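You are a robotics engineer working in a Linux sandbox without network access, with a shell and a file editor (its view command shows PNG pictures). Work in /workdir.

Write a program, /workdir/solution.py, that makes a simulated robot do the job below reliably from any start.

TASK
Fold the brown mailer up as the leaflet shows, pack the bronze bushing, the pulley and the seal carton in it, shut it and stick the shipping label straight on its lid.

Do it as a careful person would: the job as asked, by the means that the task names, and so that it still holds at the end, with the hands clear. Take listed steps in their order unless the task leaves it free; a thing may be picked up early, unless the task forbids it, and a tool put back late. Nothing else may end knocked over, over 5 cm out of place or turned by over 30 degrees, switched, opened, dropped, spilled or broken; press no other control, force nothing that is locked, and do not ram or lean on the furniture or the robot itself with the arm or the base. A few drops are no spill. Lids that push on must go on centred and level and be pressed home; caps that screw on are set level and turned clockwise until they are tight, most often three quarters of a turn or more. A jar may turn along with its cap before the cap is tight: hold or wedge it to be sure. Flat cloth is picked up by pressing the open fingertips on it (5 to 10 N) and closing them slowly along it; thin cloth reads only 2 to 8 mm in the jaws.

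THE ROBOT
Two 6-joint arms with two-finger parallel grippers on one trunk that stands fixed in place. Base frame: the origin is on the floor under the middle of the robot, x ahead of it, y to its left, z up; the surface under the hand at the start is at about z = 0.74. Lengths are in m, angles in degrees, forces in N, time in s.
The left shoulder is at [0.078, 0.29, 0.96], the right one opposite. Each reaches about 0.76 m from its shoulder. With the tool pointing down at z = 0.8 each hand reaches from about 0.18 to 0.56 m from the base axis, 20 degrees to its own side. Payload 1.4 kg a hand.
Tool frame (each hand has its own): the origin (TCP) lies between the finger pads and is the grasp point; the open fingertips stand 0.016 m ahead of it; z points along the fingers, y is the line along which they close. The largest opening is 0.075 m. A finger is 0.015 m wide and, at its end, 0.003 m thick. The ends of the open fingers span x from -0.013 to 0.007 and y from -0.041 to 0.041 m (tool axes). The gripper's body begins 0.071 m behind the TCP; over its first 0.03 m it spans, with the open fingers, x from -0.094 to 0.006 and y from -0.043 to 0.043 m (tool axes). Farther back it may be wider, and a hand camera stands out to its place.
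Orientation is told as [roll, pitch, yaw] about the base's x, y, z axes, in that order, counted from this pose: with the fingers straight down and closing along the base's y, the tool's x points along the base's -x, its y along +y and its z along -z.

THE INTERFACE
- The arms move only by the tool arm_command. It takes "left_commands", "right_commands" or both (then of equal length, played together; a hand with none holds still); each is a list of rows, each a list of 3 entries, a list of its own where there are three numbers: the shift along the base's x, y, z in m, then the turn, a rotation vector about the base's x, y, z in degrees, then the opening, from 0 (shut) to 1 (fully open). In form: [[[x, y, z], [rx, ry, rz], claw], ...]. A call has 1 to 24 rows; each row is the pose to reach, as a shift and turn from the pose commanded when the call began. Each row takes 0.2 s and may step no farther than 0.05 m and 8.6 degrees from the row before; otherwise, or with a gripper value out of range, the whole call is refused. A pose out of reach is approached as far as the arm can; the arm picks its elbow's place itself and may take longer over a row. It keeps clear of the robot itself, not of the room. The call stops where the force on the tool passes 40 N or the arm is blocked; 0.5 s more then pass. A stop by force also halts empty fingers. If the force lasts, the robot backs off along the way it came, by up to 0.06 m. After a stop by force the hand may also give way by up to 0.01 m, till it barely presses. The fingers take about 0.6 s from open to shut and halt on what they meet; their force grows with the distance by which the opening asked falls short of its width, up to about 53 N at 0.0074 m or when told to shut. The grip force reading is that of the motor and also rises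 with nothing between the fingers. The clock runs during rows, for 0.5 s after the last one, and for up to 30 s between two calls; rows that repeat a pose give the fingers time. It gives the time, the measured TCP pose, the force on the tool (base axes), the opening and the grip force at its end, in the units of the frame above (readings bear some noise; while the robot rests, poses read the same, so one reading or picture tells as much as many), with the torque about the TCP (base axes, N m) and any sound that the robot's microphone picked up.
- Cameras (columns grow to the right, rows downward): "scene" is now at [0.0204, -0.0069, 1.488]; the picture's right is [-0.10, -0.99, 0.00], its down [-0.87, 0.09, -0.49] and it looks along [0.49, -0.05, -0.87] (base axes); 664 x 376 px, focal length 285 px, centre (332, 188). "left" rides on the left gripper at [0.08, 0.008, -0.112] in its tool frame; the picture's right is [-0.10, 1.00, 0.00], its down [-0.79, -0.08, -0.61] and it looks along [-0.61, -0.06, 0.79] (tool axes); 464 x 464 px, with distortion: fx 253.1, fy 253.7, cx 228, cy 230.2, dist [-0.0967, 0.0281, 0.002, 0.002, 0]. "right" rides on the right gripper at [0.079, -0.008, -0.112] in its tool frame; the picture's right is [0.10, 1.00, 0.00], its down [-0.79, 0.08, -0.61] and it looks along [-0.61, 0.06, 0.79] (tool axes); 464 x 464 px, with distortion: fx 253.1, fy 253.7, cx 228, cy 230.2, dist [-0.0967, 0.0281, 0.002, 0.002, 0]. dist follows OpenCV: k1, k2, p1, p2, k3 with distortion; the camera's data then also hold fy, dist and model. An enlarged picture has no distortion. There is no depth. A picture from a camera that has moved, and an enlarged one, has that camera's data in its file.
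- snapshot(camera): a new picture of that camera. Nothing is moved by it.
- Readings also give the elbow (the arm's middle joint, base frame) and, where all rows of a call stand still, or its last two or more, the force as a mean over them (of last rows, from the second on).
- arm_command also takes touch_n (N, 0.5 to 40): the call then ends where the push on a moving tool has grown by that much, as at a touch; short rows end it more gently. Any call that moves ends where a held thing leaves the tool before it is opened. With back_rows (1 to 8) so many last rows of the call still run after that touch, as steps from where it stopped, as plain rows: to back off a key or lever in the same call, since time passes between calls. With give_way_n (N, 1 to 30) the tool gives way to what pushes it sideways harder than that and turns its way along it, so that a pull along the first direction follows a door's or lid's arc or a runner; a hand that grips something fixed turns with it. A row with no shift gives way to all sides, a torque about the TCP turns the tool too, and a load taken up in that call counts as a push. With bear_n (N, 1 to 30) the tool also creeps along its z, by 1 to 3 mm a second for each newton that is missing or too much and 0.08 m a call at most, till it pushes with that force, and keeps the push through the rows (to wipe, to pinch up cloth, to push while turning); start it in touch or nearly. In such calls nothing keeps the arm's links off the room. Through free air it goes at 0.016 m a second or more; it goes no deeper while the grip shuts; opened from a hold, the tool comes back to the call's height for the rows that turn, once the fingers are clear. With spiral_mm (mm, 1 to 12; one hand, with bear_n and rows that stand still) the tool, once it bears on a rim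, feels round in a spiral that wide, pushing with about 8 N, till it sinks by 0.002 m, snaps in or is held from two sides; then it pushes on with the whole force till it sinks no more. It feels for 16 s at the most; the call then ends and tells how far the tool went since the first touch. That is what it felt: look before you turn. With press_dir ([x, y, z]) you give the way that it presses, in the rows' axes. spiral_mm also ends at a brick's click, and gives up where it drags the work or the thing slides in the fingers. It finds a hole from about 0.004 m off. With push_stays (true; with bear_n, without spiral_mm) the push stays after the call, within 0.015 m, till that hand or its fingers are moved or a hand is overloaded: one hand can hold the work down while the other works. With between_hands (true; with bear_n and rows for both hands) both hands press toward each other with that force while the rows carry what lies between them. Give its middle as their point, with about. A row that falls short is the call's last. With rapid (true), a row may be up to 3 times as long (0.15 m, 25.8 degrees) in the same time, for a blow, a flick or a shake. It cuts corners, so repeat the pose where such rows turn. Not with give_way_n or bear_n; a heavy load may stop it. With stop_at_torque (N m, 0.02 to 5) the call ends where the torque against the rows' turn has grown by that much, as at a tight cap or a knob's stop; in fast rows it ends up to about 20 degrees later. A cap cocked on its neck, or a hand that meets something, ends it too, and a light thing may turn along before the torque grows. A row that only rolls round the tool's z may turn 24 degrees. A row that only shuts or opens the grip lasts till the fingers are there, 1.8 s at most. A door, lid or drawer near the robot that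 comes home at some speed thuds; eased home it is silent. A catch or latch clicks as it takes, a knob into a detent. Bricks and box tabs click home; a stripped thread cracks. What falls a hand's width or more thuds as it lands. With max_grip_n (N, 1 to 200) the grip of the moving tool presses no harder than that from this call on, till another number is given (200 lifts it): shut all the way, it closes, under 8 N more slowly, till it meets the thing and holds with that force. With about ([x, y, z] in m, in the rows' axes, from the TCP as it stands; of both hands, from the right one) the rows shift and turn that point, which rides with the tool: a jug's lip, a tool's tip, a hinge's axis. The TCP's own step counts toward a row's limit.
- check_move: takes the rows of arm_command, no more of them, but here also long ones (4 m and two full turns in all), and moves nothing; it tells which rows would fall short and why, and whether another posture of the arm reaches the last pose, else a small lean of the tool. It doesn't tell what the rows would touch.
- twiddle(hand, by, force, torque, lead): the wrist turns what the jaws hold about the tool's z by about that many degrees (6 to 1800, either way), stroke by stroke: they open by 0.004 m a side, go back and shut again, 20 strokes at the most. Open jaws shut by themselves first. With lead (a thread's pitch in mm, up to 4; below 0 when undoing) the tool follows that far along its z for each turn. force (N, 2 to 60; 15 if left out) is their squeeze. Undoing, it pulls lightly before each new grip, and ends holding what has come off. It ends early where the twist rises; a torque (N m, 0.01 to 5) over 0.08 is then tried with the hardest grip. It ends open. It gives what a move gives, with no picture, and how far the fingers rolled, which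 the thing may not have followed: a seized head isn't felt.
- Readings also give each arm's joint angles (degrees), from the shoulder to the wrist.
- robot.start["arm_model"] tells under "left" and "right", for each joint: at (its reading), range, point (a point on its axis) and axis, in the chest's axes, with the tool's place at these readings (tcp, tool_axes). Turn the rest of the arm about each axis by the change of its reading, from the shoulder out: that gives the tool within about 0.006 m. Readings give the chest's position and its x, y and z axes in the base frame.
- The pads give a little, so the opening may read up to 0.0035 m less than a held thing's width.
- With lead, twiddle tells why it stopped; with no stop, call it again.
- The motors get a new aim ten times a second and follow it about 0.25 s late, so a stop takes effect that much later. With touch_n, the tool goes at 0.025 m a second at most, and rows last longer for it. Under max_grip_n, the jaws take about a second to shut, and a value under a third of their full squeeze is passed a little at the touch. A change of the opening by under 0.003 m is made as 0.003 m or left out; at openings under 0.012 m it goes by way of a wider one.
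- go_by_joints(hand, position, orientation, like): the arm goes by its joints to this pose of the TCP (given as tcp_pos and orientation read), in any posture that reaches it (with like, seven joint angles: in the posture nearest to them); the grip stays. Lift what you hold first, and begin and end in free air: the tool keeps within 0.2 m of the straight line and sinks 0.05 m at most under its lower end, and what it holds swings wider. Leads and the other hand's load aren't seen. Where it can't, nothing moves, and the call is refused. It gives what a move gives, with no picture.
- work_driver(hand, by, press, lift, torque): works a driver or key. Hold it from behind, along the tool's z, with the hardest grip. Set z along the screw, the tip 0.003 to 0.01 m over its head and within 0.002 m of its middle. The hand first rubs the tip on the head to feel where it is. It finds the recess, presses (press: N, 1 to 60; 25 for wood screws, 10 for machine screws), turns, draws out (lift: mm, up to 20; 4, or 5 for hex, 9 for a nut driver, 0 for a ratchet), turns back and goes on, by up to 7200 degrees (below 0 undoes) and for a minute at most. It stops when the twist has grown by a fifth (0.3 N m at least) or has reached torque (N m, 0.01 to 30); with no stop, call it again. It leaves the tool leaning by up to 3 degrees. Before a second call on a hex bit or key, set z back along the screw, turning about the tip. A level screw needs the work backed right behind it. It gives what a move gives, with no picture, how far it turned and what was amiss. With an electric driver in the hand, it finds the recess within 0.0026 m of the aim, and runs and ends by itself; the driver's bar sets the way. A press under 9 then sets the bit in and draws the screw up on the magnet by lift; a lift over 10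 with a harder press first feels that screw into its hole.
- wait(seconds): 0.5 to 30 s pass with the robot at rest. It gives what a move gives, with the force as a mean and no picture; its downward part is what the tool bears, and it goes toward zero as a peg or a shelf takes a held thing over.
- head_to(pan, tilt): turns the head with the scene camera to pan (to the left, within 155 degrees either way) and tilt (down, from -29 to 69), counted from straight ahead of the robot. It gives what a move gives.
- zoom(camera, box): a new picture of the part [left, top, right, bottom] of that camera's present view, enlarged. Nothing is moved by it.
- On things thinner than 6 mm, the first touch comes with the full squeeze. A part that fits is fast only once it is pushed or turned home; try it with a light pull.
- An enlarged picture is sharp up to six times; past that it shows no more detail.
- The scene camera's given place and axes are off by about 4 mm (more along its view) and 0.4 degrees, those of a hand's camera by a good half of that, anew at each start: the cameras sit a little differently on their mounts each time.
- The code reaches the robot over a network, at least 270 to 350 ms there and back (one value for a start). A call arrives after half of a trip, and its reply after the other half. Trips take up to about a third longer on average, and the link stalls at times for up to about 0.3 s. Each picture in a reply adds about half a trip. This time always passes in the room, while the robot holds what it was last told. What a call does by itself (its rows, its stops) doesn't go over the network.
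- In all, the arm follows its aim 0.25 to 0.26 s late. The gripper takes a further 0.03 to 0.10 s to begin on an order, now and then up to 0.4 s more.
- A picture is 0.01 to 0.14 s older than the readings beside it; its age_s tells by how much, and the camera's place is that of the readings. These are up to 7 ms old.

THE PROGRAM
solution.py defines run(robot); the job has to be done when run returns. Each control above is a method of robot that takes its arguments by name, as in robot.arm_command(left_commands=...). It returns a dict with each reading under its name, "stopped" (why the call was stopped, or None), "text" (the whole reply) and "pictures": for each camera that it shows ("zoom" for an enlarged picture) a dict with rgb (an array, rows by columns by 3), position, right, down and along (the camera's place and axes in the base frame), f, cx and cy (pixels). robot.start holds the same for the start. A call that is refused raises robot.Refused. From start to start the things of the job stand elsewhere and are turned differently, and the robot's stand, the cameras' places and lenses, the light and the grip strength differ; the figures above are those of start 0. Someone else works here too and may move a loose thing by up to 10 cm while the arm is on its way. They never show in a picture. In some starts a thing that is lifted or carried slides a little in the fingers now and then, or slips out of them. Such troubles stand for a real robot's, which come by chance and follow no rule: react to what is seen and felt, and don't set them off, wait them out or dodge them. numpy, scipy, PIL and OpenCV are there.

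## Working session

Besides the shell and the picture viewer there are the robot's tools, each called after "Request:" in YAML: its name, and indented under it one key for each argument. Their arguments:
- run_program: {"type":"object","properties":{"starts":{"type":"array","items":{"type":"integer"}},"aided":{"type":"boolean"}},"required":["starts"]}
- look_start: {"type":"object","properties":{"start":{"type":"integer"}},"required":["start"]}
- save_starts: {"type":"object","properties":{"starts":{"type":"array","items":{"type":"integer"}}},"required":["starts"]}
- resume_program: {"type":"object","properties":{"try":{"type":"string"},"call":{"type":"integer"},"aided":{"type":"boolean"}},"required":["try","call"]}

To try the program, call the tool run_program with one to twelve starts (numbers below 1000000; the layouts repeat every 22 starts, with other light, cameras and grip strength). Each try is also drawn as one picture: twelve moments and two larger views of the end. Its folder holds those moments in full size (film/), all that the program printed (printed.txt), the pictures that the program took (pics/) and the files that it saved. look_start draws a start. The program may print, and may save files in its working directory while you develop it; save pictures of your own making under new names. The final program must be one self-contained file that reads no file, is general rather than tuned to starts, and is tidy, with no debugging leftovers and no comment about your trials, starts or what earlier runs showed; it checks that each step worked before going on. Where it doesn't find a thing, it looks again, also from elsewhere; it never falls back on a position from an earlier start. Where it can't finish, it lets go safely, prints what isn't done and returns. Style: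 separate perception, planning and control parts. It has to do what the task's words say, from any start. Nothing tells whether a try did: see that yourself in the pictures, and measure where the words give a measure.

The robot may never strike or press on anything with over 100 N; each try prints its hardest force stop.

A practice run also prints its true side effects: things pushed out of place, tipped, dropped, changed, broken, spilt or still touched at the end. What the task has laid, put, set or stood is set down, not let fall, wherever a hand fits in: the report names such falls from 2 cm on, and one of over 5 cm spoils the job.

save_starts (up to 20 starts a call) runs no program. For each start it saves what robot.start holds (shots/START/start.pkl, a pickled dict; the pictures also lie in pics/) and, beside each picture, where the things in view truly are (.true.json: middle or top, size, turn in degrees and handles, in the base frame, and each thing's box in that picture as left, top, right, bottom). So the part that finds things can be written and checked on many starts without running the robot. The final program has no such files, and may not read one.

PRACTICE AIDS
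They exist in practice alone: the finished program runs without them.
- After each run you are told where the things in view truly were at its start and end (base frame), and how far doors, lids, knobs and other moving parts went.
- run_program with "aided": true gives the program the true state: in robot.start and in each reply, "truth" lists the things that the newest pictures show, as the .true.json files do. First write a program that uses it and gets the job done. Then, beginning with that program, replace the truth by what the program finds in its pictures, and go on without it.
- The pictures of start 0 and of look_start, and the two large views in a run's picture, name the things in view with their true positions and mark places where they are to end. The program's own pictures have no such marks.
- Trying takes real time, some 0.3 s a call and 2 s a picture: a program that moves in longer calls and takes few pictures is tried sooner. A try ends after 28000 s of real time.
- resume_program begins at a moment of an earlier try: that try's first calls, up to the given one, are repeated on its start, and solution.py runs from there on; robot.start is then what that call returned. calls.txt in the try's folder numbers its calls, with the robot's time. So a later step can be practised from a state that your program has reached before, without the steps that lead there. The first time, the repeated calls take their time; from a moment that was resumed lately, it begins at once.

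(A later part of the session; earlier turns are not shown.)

```bash
cd /workdir && cat src/70_steps.py | sed -n 330,642p
```

```text
        hands.enter(side, entry)
        self.belief.expect(side_chain(side, 45, 10, 20))
        rig.move(side, lift[0], step=8 * MM, hold=1)
        hands.follow(side, lift[1:], stride=3, limit=0.0, step=12 * MM)
        if self.rig.arms[side].pose()[0][2] < TABLE_Z + 0.06:
            raise Failure("the finger did not get under the side")
        rig.move(side, *over, hold=1, may_slip=3)
        hands.follow(side, level, step=4 * MM)
        return down, out

    def hook_again(self, side):
        _, (above,) = self.held_stroke(side, lambda mailer: astride_touches(self.planner, mailer, side), far_spots(side), 16,
                                       sequel=lambda last: sum(roll_jaws(self.mailer, side, last), []))
        first, *standing = rehook(self.mailer, side, above.axes)
        self.hands.enter(side, [drawn_back(first, 0.05), first])
        self.rig.move(side, *standing, step=6 * MM, hold=1, may_slip=3)
        _, _, down, out = roll_jaws(self.mailer, side, above)
        return down[1:], out

    def latch(self, hand, clicked):
        """Squeeze the foot of a doubled side wall, then take it higher up and push it down, till it clicks."""
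        rig, hands, arm = self.rig, self.hands, self.rig.arms[hand]

        def sink(forces):
            for force in forces:
                if not clicked() and arm.pose()[0][2] > TABLE_Z + 0.011:
                    rig.move(hand, Aim(np.r_[arm.aim().tip[:2], arm.pose()[0][2] - 4 * MM], push=-force * UP), step=4 * MM, hold=1, may_slip=3)

        sink((6, 10))
        hands.grip(hand, 25)
        for force in (11, 15, 18):
            hands.relax(hand)
            if clicked():
                return
            hands.open(hand, 0.02)
            rig.move(hand, Aim(np.r_[arm.pose()[0][:2], TABLE_Z + 0.026]), step=6 * MM, hold=1, may_slip=3)
            hands.grip(hand, force)
            sink((force + 3, force + 8, min(force + 13, 27)))
        hands.relax(hand)

    def hold_front_wall(self, hand, others):
        planned = self.mailer
        aim = plan_wall_hold(self.planner, planned, hand, others)
        self.hands.hover(hand, aim)
        self.confirm(planned)
        self.hands.holder = hand
        self.rig.approach(hand, aim._replace(push=NO_PUSH))
        self.hands.grip(hand, 30)
        self.rig.move(hand, Aim(push=aim.push), hold=1)
        self.eyes.glance()

    def fold_lid_flaps(self):
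        self.fold("tuck flap", 60, self.twist, "left", plan_tuck, {"tuck flap": 71, "lid": -30})
        for side in HANDS:
            self.fold(side + " lid wing", 82, self.fold_wing, side)

    def twist(self, hand, plan, rest):
        """Take a flap of the lid in the jaws and bend it over while the other hand holds the box."""
        self.shift_to(stand_for_lid(self.belief), 0.02)
        rig, planner, holder = self.rig, self.planner, other(hand)
        self.hold_front_wall(holder, planner.swept(hand, plan(planner, self.mailer, hand, holder_room(planner, self.mailer, holder))))
        coming, first, *bend, last = plan(planner, self.mailer, hand, None)
        self.hands.enter(hand, [coming._replace(width=0.04), first._replace(width=0.04)])
        self.belief.expect(rest)
        self.hands.grip(hand, 25)
        bend = [aim._replace(width=None) for aim in bend]
        rig.move(hand, *bend, spin=7, hold=5)
        rig.move(hand, *bend[-2:-4:-1], last._replace(width=None), spin=7, hold=1)
        self.hands.release(hand, 0.03)
        self.hands.release(holder)

    def fold_wing(self, side):
        planner, holder, wing = self.planner, other(side), side + " lid wing"
        self.fold(wing, 28, self.twist, side, plan_wing, {wing: 41, "lid": None})
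        self.shift_to(stand_for_lid(self.belief), 0.02)
        phases = planner.stroke(side, wing_touches(self.mailer, side), holder_room(planner, self.mailer, holder))
        self.hold_front_wall(holder, planner.swept(side, sum(phases, [])))
        entry, fold = planner.stroke(side, wing_touches(self.mailer, side))
        self.hands.enter(side, entry)
        self.belief.expect({wing: 93, "lid": -35, "tuck flap": None})
        self.hands.follow(side, fold, stride=2, limit=0.008)
        self.hands.retrace(side, fold[-9:])
        self.hands.release(holder)

    # ---------------------------------------------------------------------- the parts

    def is_aside(self, name, zone):
        """Whether a part is out of the way and can be taken with a nearly upright hand."""
        place = self.belief.things[name].place
        return room_from(zone, place) > 0.045 and np.hypot(*(place - CHAINS["left"].base)[:2]) < 0.55

    def set_aside(self, name, zone):
        self.eyes.find(name)
        self.carry(name, parking_places(self.belief, zone, name)[:3], 0.03, 0.035)
        self.hands.retire()
        self.eyes.find(name)

    def pack(self):
        for name in PARTS:
            self.achieve(f"packing the {name}", lambda: is_inside(self.mailer, self.belief.things[name]), self.pack_part, name)
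        for name in PARTS:
            self.eyes.find(name)
            self.achieve(f"getting the {name} off the wall", lambda: not self.way_from_flaps(name).any(), self.slide_part, name)

    def way_from_flaps(self, name):
        return way_from_flaps(self.mailer, name, self.belief.things[name])

    def pack_part(self, name):
        if not is_inside(self.mailer, self.eyes.find(name)):
            self.shift_to(stand_for_lid(self.belief), 0.025)
            self.carry(name, slots_for(self.belief, name), 0.004, 0.1)
            self.hands.retire()
            self.eyes.find(name)

    def slide_part(self, name):
        self.planner.target, way = name, self.way_from_flaps(name)
        hand = "right" if way[0] < 0 else "left"
        entry, draw = self.planner.stroke(hand, sliding_touches(self.mailer, self.belief.things[name], way))
        self.hands.enter(hand, entry)
        self.rig.move(hand, *draw, step=3 * MM, hold=2)
        self.hands.press_to(hand, draw[-1], unit(self.mailer.way(*way)))
        self.hands.let_go(hand)
        self.hands.retire()
        self.eyes.find(name)

    def carry(self, name, places, opening, height):
        """Take a part with the left hand and set it down at one of some places, coming down from a height."""
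        rig, hands, arm = self.rig, self.hands, self.rig.arms["left"]
        self.planner.target, planned, sighting = name, self.mailer, self.belief.things[name]
        take, put, width = plan_carry(self.planner, name, places, opening)
        hands.travel("left", drawn_back(take, 0.08)._replace(width=JAW_SPAN), hold=3)
        near = self.confirm_thing("left", name)
        steepness = np.interp(-take.axes[2, 2], [cos(36), cos(12)], [0, 0.8])  # a low view tells little of the distance
        take = take._replace(tip=take.tip + steepness * (near.place - sighting.place), width=JAW_SPAN)
        rig.approach("left", raised(take, 0.012))
        rig.move("left", raised(take, -3 * MM)._replace(push=-2 * UP), step=4 * MM, hold=2)
        hands.follow("left", [Aim(np.r_[take.tip[:2], arm.pose()[0][2] + MM])] * 2, limit=0.006)
        for force in (10,) if name == CARTON else (9, 200):
            if abs(hands.grip("left", force) - width) > 9 * MM:
                raise Failure(f"the {name} is not square in the grip")
        try:
            rig.move("left", Aim(take.tip + 0.01 * UP), Aim(take.tip + 0.035 * UP), step=10 * MM, hold=1)
            if abs(arm.width - width) > 5 * MM:
                raise Failure(f"the {name} is not square in the grip")
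            hands.travel("left", above(put, height))
            if height > 0.05:
                self.confirm(planned)
            self.set_down(put, height, width)
        except Failure:
            if "left" in hands.gripping and arm.width > width - 0.01:
                hands.back_out("left")
                hands.travel("left", above(take, 0.035))
                self.set_down(take, 0.035, width)
            raise
        self.belief.things[name] = sighting._replace(place=min(places, key=lambda place: np.linalg.norm(place - put.tip)))

    def set_down(self, aim, height, width):
        rig = self.rig
        rig.approach("left", above(aim, 0.6 * height))
        if rig.arms["left"].width < width - 0.01:
            raise Failure("the part has slipped out")
        rig.move("left", Aim(aim.tip + 0.01 * UP), hold=1)
        rig.move("left", Aim(aim.tip), step=4 * MM, hold=1, may_slip=1)
        self.hands.open("left", rig.arms["left"].width + (0.009 if height > 0.05 else 0.025))
        rig.move("left", above(aim, max(height, 0.05)))

    # ---------------------------------------------------------------------- the lid and the label

    def shut(self):
        self.fold_lid_flaps()
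        self.achieve("the lid", self.is_shut, self.shut_lid, tries=6)

    def is_shut(self):
        return self.mailer.angles["lid"] > 86

    def shut_lid(self):
        if self.mailer.angles["lid"] > 58:
            self.press_lid()
        else:
            self.swing_lid_down()

    def swing_lid_down(self):
        """Swing the lid down with one hand while the other keeps the box from sliding.

        An open lid pulls the box forward; one that has been bent over before lets it be pushed back.
        """
        rig, hands, planned = self.rig, self.hands, self.mailer
        hand, (coming, *aims) = plan_shut(self.planner, planned)
        backer, end = other(hand), "front" if planned.angles["lid"] < 20 else "back"
        count = DRAWING_STAGES if end == "front" else len(aims)
        entry, = self.planner.stroke(backer, backing_touches(planned, backer, end), self.planner.swept(hand, aims[:count]))
        hands.travel(backer, entry[0])
        hands.travel(hand, coming)
        self.confirm(planned)
        hands.holder = backer
        rig.move(backer, *entry[1:-1])
        rig.approach(backer, entry[-1])
        rig.approach(hand, drawn_back(aims[0], 0.012)._replace(push=NO_PUSH))
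        self.belief.expect({"lid": 78, "tuck flap": 100})
        offset = hands.follow(hand, aims[:count], limit=0.015, step=8 * MM, blocked=0.03)
        hands.retrace(backer, entry)
        hands.travel(backer, rest_aim(backer))
        hands.follow(hand, aims[count:], limit=0.015, step=8 * MM, offset=offset)
        rig.wait(1)
        hands.let_go(hand)

    def press_lid(self, hand="left"):
        planned = self.mailer
        entry, push = self.planner.stroke(hand, press_touches(planned))
        self.hands.travel(hand, entry[0])
        self.confirm(planned)
        self.rig.approach(hand, entry[-1])
        self.hands.follow(hand, push, limit=0.006, step=5 * MM)
        self.rig.wait(2)
        self.belief.expect({"lid": 88})
        self.hands.let_go(hand)

    def label(self):
        self.achieve("turning the box for the label", self.suits_label, self.swivel)
        self.achieve("taking the label", lambda: self.label_grip is not None, self.take_label)
        self.achieve("laying the label", lambda: self.label_grip is None, self.lay_label)
        self.achieve("pressing the label on", lambda: self.label_pressed, self.dab_label)
        self.achieve("the lid", self.is_shut, self.shut_lid)
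        goal = label_place(self.mailer)
        label = self.eyes.spot(LABEL, goal.place)
        if label.quality < 0.5 or abs(sin(label.yaw - goal.yaw)) > sin(6) or np.linalg.norm(label.place - goal.place) > 0.015:
            raise Failure("the label is not straight on the lid")

    def suits_label(self):
        """Whether the wrist can both take the label as the feeder offers it and lay it on the box as that stands."""
        return plan_label(self.planner, self.mailer)[0] < plan_label(self.planner, swivelled(self.mailer, 25))[0] + 8

    def swivel(self):
        planned, goal = self.mailer, swivelled(self.mailer, 25)
        entry, push = self.planner.stroke("right", swivel_touches(planned, 25))
        self.hands.travel("right", entry[0])
        self.confirm(planned)
        self.belief.expect_place(0.015, 8, goal.origin[:2], goal.yaw)
        self.rig.move("right", *entry[1:])
        self.rig.move("right", *push, step=8 * MM, hold=2)
        self.hands.withdraw("right", goal.way(0, -0.015, 0.06))

    def take_label(self):
        """Grip a corner that stands out of the feeder and peel the label off its liner from the side."""
        rig, hands = self.rig, self.hands
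        label = self.eyes.find(LABEL)
        cost, (before, take, shut, rolled, *lifts), grip = plan_label(self.planner, self.mailer)
        require_room("right", cost)
        self.planner.target = LABEL
        hands.travel("right", raised(before, 0.03), hold=3)
        self.confirm_thing("right", LABEL)
        rig.move("right", before, hold=2)
        rig.approach("right", take)
        rig.move("right", shut._replace(width=0.012), hold=1)
        hands.grip("right", 40)
        rig.move("right", rolled, spin=3, hold=2)
        hands.follow("right", lifts, step=6 * MM, blocked=0.012)
        hands.keeping = "right"
        try:
            hands.retire()
        except Failure:
            hands.recover()
        if self.eyes.spot(LABEL, label.place, 0.03).quality > 0.6:
            hands.keeping = None
            raise Failure("the label has stayed in its feeder")
        self.label_grip = grip

    def lay_label(self):
        """Lay the label down from its far edge, hold it there and slip the fingers off."""
        rig, hands = self.rig, self.hands
        hands.travel("right", raised(laying(self.mailer, *self.label_grip)[0], 0.05))
        self.eyes.glance()
        mailer = self.mailer
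        aims = laying(mailer, *self.label_grip)
        leaving = slipping_off(mailer, aims[-1])
        press = self.planner.hold("left", [mailer.at(LABEL_X + x, 22, LID_TOP) for x in (-20, -10, 0)], 6, [mailer],
                                  self.planner.swept("right", aims[-1:] + leaving))
        rig.approach("right", raised(aims[0], 8 * MM))
        hands.keeping = self.label_grip = None
        for aim in aims:
            rig.move("right", aim, step=4 * MM, hold=2, may_slip=1)
        hands.hover("left", press)
        hands.hold_down("left", press, 6)
        rig.move("right", Aim(aims[-1].tip + 4 * MM * UP), may_slip=1)
        hands.open("right", 0.012)
        rig.move("right", *leaving, step=6 * MM, hold=1)
        hands.let_go("left")
        hands.travel("left", rest_aim("left"))

    def dab_label(self):
        planned = self.mailer
        aims = dabs(self.planner, planned)
        self.hands.hover("left", aims[0])
        self.confirm(planned)
        for aim in aims:
            self.rig.move("left", raised(aim, 0.012))
            self.rig.move("left", aim, Aim(push=-5 * UP), Aim(push=-5 * UP), Aim(push=-5 * UP), Aim(), raised(aim, 0.012), step=6 * MM)
        self.label_pressed = True
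        self.hands.let_go("left")


def run(robot):
    job = Job(robot)
    steps = job.steps()
    for number, (_, step) in enumerate(steps):
        try:
            step()
        except Failure as trouble:
            job.hands.keeping = None
            job.hands.recover()
            print(f"Stopped: {trouble}. Not done: {', '.join(name for name, _ in steps[number:])}.")
            return
    print("The mailer is folded, packed, shut and labelled.")
```

```bash
cd /workdir && cat src/50_rig.py
```

```text
# ======================================================================================
# Control: moving the fingertips to true poses with soft arms
# ======================================================================================

NO_PUSH = np.zeros(3)
ROWS_PER_CALL = 24


class Stopped(Failure):
    """The robot ended a move early."""


def row_of(stop):
    """The number of the row in which a call was stopped."""
    found = re.search(r"row (\d+)", stop)
    return int(found[1]) if found else 1


class Aim(NamedTuple):
    """A waypoint of the fingertips' middle. What is None stays as it was; a push must be repeated."""
    tip: np.ndarray = None
    axes: np.ndarray = None
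    width: float = None
    push: np.ndarray = NO_PUSH


def raised(aim, height):
    return aim._replace(tip=aim.tip + height * UP)


def drawn_back(aim, distance):
    return aim._replace(tip=aim.tip - distance * aim.axes[:, 2])


class Row(NamedTuple):
    """One step of an arm: the joint readings wanted and the command that brings them about."""
    wanted: np.ndarray
    command: np.ndarray
    width: float
    push: np.ndarray
    sliding: np.ndarray  # which way each joint last slid, -1 to 1


class Arm:
    def __init__(self, hand, belief, reply):
        self.hand, self.chain, self.belief = hand, CHAINS[hand], belief
        self.read(reply)
        self.row = Row(self.joints, self.joints, min(self.width, JAW_SPAN), NO_PUSH, np.zeros(6))
        self.adrift = False  # whether a stop has left the robot's command to this arm uncertain

    def read(self, reply):
        self.joints = np.delete(reply[self.hand + "_joint angles"], 2) * DEG
        self.width = reply[self.hand + "_gripper_width"]
        self.force = np.array(reply[self.hand + "_contact_force"])

    def stay_here(self):
        self.row = Row(self.joints, self.joints, self.row.width, NO_PUSH, np.zeros(6))
        self.adrift = True

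    def errors(self, joints, push):
        """True joint angles less those read, while the fingertips push with a force."""
        bending = self.belief.mean[FLEX[self.hand]] * self.chain.push_torques(joints, push)
        return self.belief.joint_errors(self.hand, joints) - bending

    def pose_at(self, joints, push=NO_PUSH):
        tip, axes = self.chain.tip(joints + self.errors(joints, push))
        return tip + self.belief.mean[BASE_SHIFT[self.hand]], axes

    def pose(self):
        """Where the fingertips are."""
        return self.pose_at(self.joints, self.row.push)

    def aim(self):
        """Where the fingertips were last sent."""
        return Aim(*self.pose_at(self.row.wanted, self.row.push), self.row.width, self.row.push)

    def postures(self, tips, axes):
        """About the joint readings for many poses at once."""
        return self.chain.solve(tips - self.belief.mean[BASE_SHIFT[self.hand]], axes) - self.belief.mean[OFFSETS[self.hand]]

    def poses(self, joints):
        """About the fingertips' poses for many joint readings at once."""
        tips, axes = self.chain.tips(joints + self.belief.mean[OFFSETS[self.hand]])
        return tips + self.belief.mean[BASE_SHIFT[self.hand]], axes

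    def joints_for(self, tip, axes, push=NO_PUSH):
        """The joint readings at which the fingertips truly have a pose, or None."""
        true = self.chain.solve(tip - self.belief.mean[BASE_SHIFT[self.hand]], axes)
        if np.isnan(true).any():
            return None
        joints = true - self.errors(true - self.errors(true, push), push)
        return joints if self.chain.margin(joints) > 0 else None

    def balls(self, joints=None, width=None):
        """The room that the arm takes up, now or at other readings."""
        joints, width = self.joints if joints is None else joints, self.width if width is None else width
        return self.chain.balls(joints + self.errors(joints, NO_PUSH), width) + np.r_[self.belief.mean[BASE_SHIFT[self.hand]], 0]

    def row_after(self, last, wanted, width, push):
        sliding = np.clip(last.sliding + (wanted - last.wanted) / (0.25 * DEG), -1, 1)
        command = wanted + sliding * self.chain.friction(wanted) + self.chain.push_torques(wanted, push) / SERVO_STIFFNESS
        return Row(wanted, command, width, push, sliding)

    def line(self, last, start, end, count):
        """Rows along a straight line between two aims."""
        rows, swing = [], log_rot(end.axes @ start.axes.T)
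        for share in np.arange(1, count + 1) / count:
            tip, push = start.tip + share * (end.tip - start.tip), start.push + share * (end.push - start.push)
            wanted = self.joints_for(tip, exp_rot(share * swing) @ start.axes, push)
            if wanted is None:
                raise Failure(f"the {self.hand} hand cannot reach {np.round(tip, 3)}")
            last = self.row_after(last, wanted, start.width + share * (end.width - start.width), push)
            rows.append(last)
        return rows

    def sweep(self, last, wanted, width):
        """Rows along a straight line of the joints."""
        first, count = last, int(np.abs(wanted - last.wanted).max() / (6 * DEG)) + 1
        rows = []
        for share in np.arange(1, count + 1) / count:
            last = self.row_after(last, first.wanted + share * (wanted - first.wanted), width, NO_PUSH)
            rows.append(last)
        return rows

    def miss(self):
        """From the fingertips to their aim, along the tool's axes."""
        tip, axes = self.pose()
        return (self.aim().tip - tip) @ axes

    def correction(self):
        """A row that takes out, with the wrist, what the sticking of the joints has left across the tool."""
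        row, change = self.row, np.zeros(6)
        slopes = self.chain.tip_slopes(self.joints)[3:5] @ self.pose()[1][:, :2]
        change[3:5] = np.linalg.solve(slopes @ slopes.T + 1e-4 * np.eye(2), slopes @ self.miss()[:2])
        moved = np.abs(change) > 0.15 * DEG
        onward = moved & (change * row.sliding > 0)
        command = np.where(onward, row.command + change, row.command)
        command = np.where(moved & ~onward, self.joints + change + np.sign(change) * self.chain.friction(self.joints), command)
        return row._replace(command=command, sliding=np.where(moved, np.sign(change), row.sliding))

    def step_between(self, first, second):
        """The shift and turn (degrees) of the commanded TCP from one row to another."""
        (start, start_axes), (end, end_axes) = (self.chain.forward(row.command)[:2] for row in (first, second))
        return end - start, log_rot(end_axes @ start_axes.T) / DEG


class Rig:
    """The robot's controls, in true poses."""

    def __init__(self, robot, belief):
        self.robot = robot
        self.arms = {hand: Arm(hand, belief, robot.start) for hand in HANDS}
        self.clicks = 0

    def call(self, control, **arguments):
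        try:
            reply = getattr(self.robot, control)(**arguments)
        except self.robot.Refused as refusal:
            raise Stopped(str(refusal))
        for arm in self.arms.values():
            arm.read(reply)
        self.clicks += "click" in str(reply.get("heard"))
        return reply

    def play(self, rows, hold=0, may_slip=0, **options):
        """Run rows for one or both hands, then rest for some more."""
        count = max(map(len, rows.values())) + hold
        rows = {hand: self.led(hand_rows + hand_rows[-1:] * (count - len(hand_rows))) for hand, hand_rows in rows.items()}
        steps = self.shortened([self.arms[hand] for hand in rows], zip(*rows.values()))
        while steps:
            part, steps = steps[:ROWS_PER_CALL], steps[ROWS_PER_CALL:]
            done = [[self.arms[hand].row for hand in rows]] + part
            reply = self.send(dict(zip(rows, zip(*part))), options)
            trouble = reply["stopped"] or next((f"{key}: {reply[key]}" for key in reply if "reach" in key), None)
            if trouble:
                number = min(row_of(trouble), len(part))
                left = dict(zip(rows, map(list, zip(*done[number:] + steps))))
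                left = {hand: left.get(hand, [arm.row]) for hand, arm in self.arms.items()}
                for hand, row in zip(rows, done[number - 1]):
                    self.arms[hand].row = row
                for hand in self.arms if reply["stopped"] else rows:
                    self.arms[hand].stay_here()
                if may_slip and "held thing left" in trouble:
                    return self.play(left, 1, may_slip - 1, **options)
                raise Stopped(trouble)
        return reply

    def send(self, rows, options):
        commands = {
            hand + "_commands": [
                [*(v.tolist() for v in self.arms[hand].step_between(self.arms[hand].row, row)), float(np.clip(row.width / JAW_SPAN, 0, 1))]
                for row in hand_rows
            ]
            for hand, hand_rows in rows.items()
        }
        reply = self.call("arm_command", **commands, **options)
        for hand, hand_rows in rows.items():
            self.arms[hand].row = hand_rows[-1]
        return reply

    @staticmethod
    def led(rows):
        """The same rows with the slow wrist joints commanded a little early."""
        return [a._replace(command=a.command + WRIST_DELAY * (b.wanted - a.wanted)) for a, b in zip(rows, rows[1:] + rows[-1:])]

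    @staticmethod
    def shortened(arms, steps):
        """The same steps, with those divided that are longer than the robot allows."""
        result, last = [], [arm.row for arm in arms]
        for step in steps:
            sizes = [arm.step_between(a, b) for arm, a, b in zip(arms, last, step)]
            count = 1 + int(max(max(np.linalg.norm(shift) / 0.046, np.linalg.norm(swing) / 8.0) for shift, swing in sizes))
            for share in np.arange(1, count + 1) / count:
                result.append([b._replace(command=a.command + share * (b.command - a.command)) for a, b in zip(last, step)])
            last = step
        return result

    def move_together(self, paths, step=20 * MM, spin=5.0, hold=0, **options):
        """Lead the hands through equally many aims, in straight lines of at most step and spin a row."""
        starts = {hand: self.arms[hand].aim() for hand in paths}
        rows = {hand: [self.arms[hand].row] for hand in paths}
        for aims in zip(*paths.values()):
            ends, count = {}, 1
            for (hand, start), aim in zip(starts.items(), aims):
                end = ends[hand] = Aim(*(old if new is None else new for old, new in zip(start, aim)))
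                count = max(count, np.linalg.norm(end.tip - start.tip) / step, np.linalg.norm(end.push - start.push) / 4,
                            np.linalg.norm(log_rot(end.axes @ start.axes.T)) / DEG / spin)
            for hand in paths:
                rows[hand] += self.arms[hand].line(rows[hand][-1], starts[hand], ends[hand], int(np.ceil(count - 0.01)))
            starts = ends
        return self.play({hand: rows[hand][1:] for hand in paths}, hold, **options)

    def move(self, hand, *aims, **options):
        return self.move_together({hand: aims}, **options)

    def approach(self, hand, aim):
        """Go to an aim next to something, slowly at the last, and settle there."""
        way = aim.tip - self.arms[hand].aim().tip
        if np.linalg.norm(way) > 0.02:
            self.move(hand, aim._replace(tip=aim.tip - 0.015 * unit(way)))
        self.move(hand, aim, step=5 * MM, hold=2)
        self.settle(hand)

    def swing(self, routes, hold=0):
        """Take hands through free air by way of far-off aims, joint by joint."""
        rows = {}
        for hand, aims in routes.items():
            arm = self.arms[hand]
            rows[hand] = [arm.row]
            for aim in aims:
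                wanted, last = arm.joints_for(aim.tip, aim.axes), rows[hand][-1]
                if wanted is None:
                    raise Failure(f"the {hand} hand cannot reach {np.round(aim.tip, 3)}")
                rows[hand] += [last] + arm.sweep(last, wanted, last.width if aim.width is None else aim.width)
        self.play({hand: hand_rows[2:] for hand, hand_rows in rows.items()}, hold)

    def settle(self, *hands, within=1.2 * MM, tries=3):
        """Work hands that hang free closer to their aims."""
        for _ in range(tries):
            arms = [self.arms[hand] for hand in hands]
            rows = {arm.hand: [arm.correction()] for arm in arms if np.linalg.norm(arm.miss()[:2]) > within}
            if not rows:
                return
            self.play(rows, hold=1)

    def view(self, name, box=None):
        """A new picture of a camera, or of a part of its field."""
        if box is None:
            picture = self.robot.snapshot(camera=name)["pictures"][name]
        else:
            picture = self.robot.zoom(camera=name, box=[int(round(side)) for side in box])["pictures"]["zoom"]
        return View(name, picture, {hand: arm.joints for hand, arm in self.arms.items()},
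                    {hand: arm.width for hand, arm in self.arms.items()})

    def turn_head(self, pan, tilt):
        self.call("head_to", pan=pan, tilt=tilt)

    def wait(self, seconds):
        self.call("wait", seconds=seconds)

    def resync(self, hand):
        """After a stop, make the robot's command to a free arm agree with the arm's readings again."""
        reply, arm = self.call("wait", seconds=0.5), self.arms[hand]
        arm.stay_here()
        self.call("go_by_joints", hand=hand, position=list(reply[hand + "_tcp_pos"]),
                  orientation=list(reply[hand + "_orientation"]), like=list(reply[hand + "_joint angles"]))
        arm.adrift = False
```

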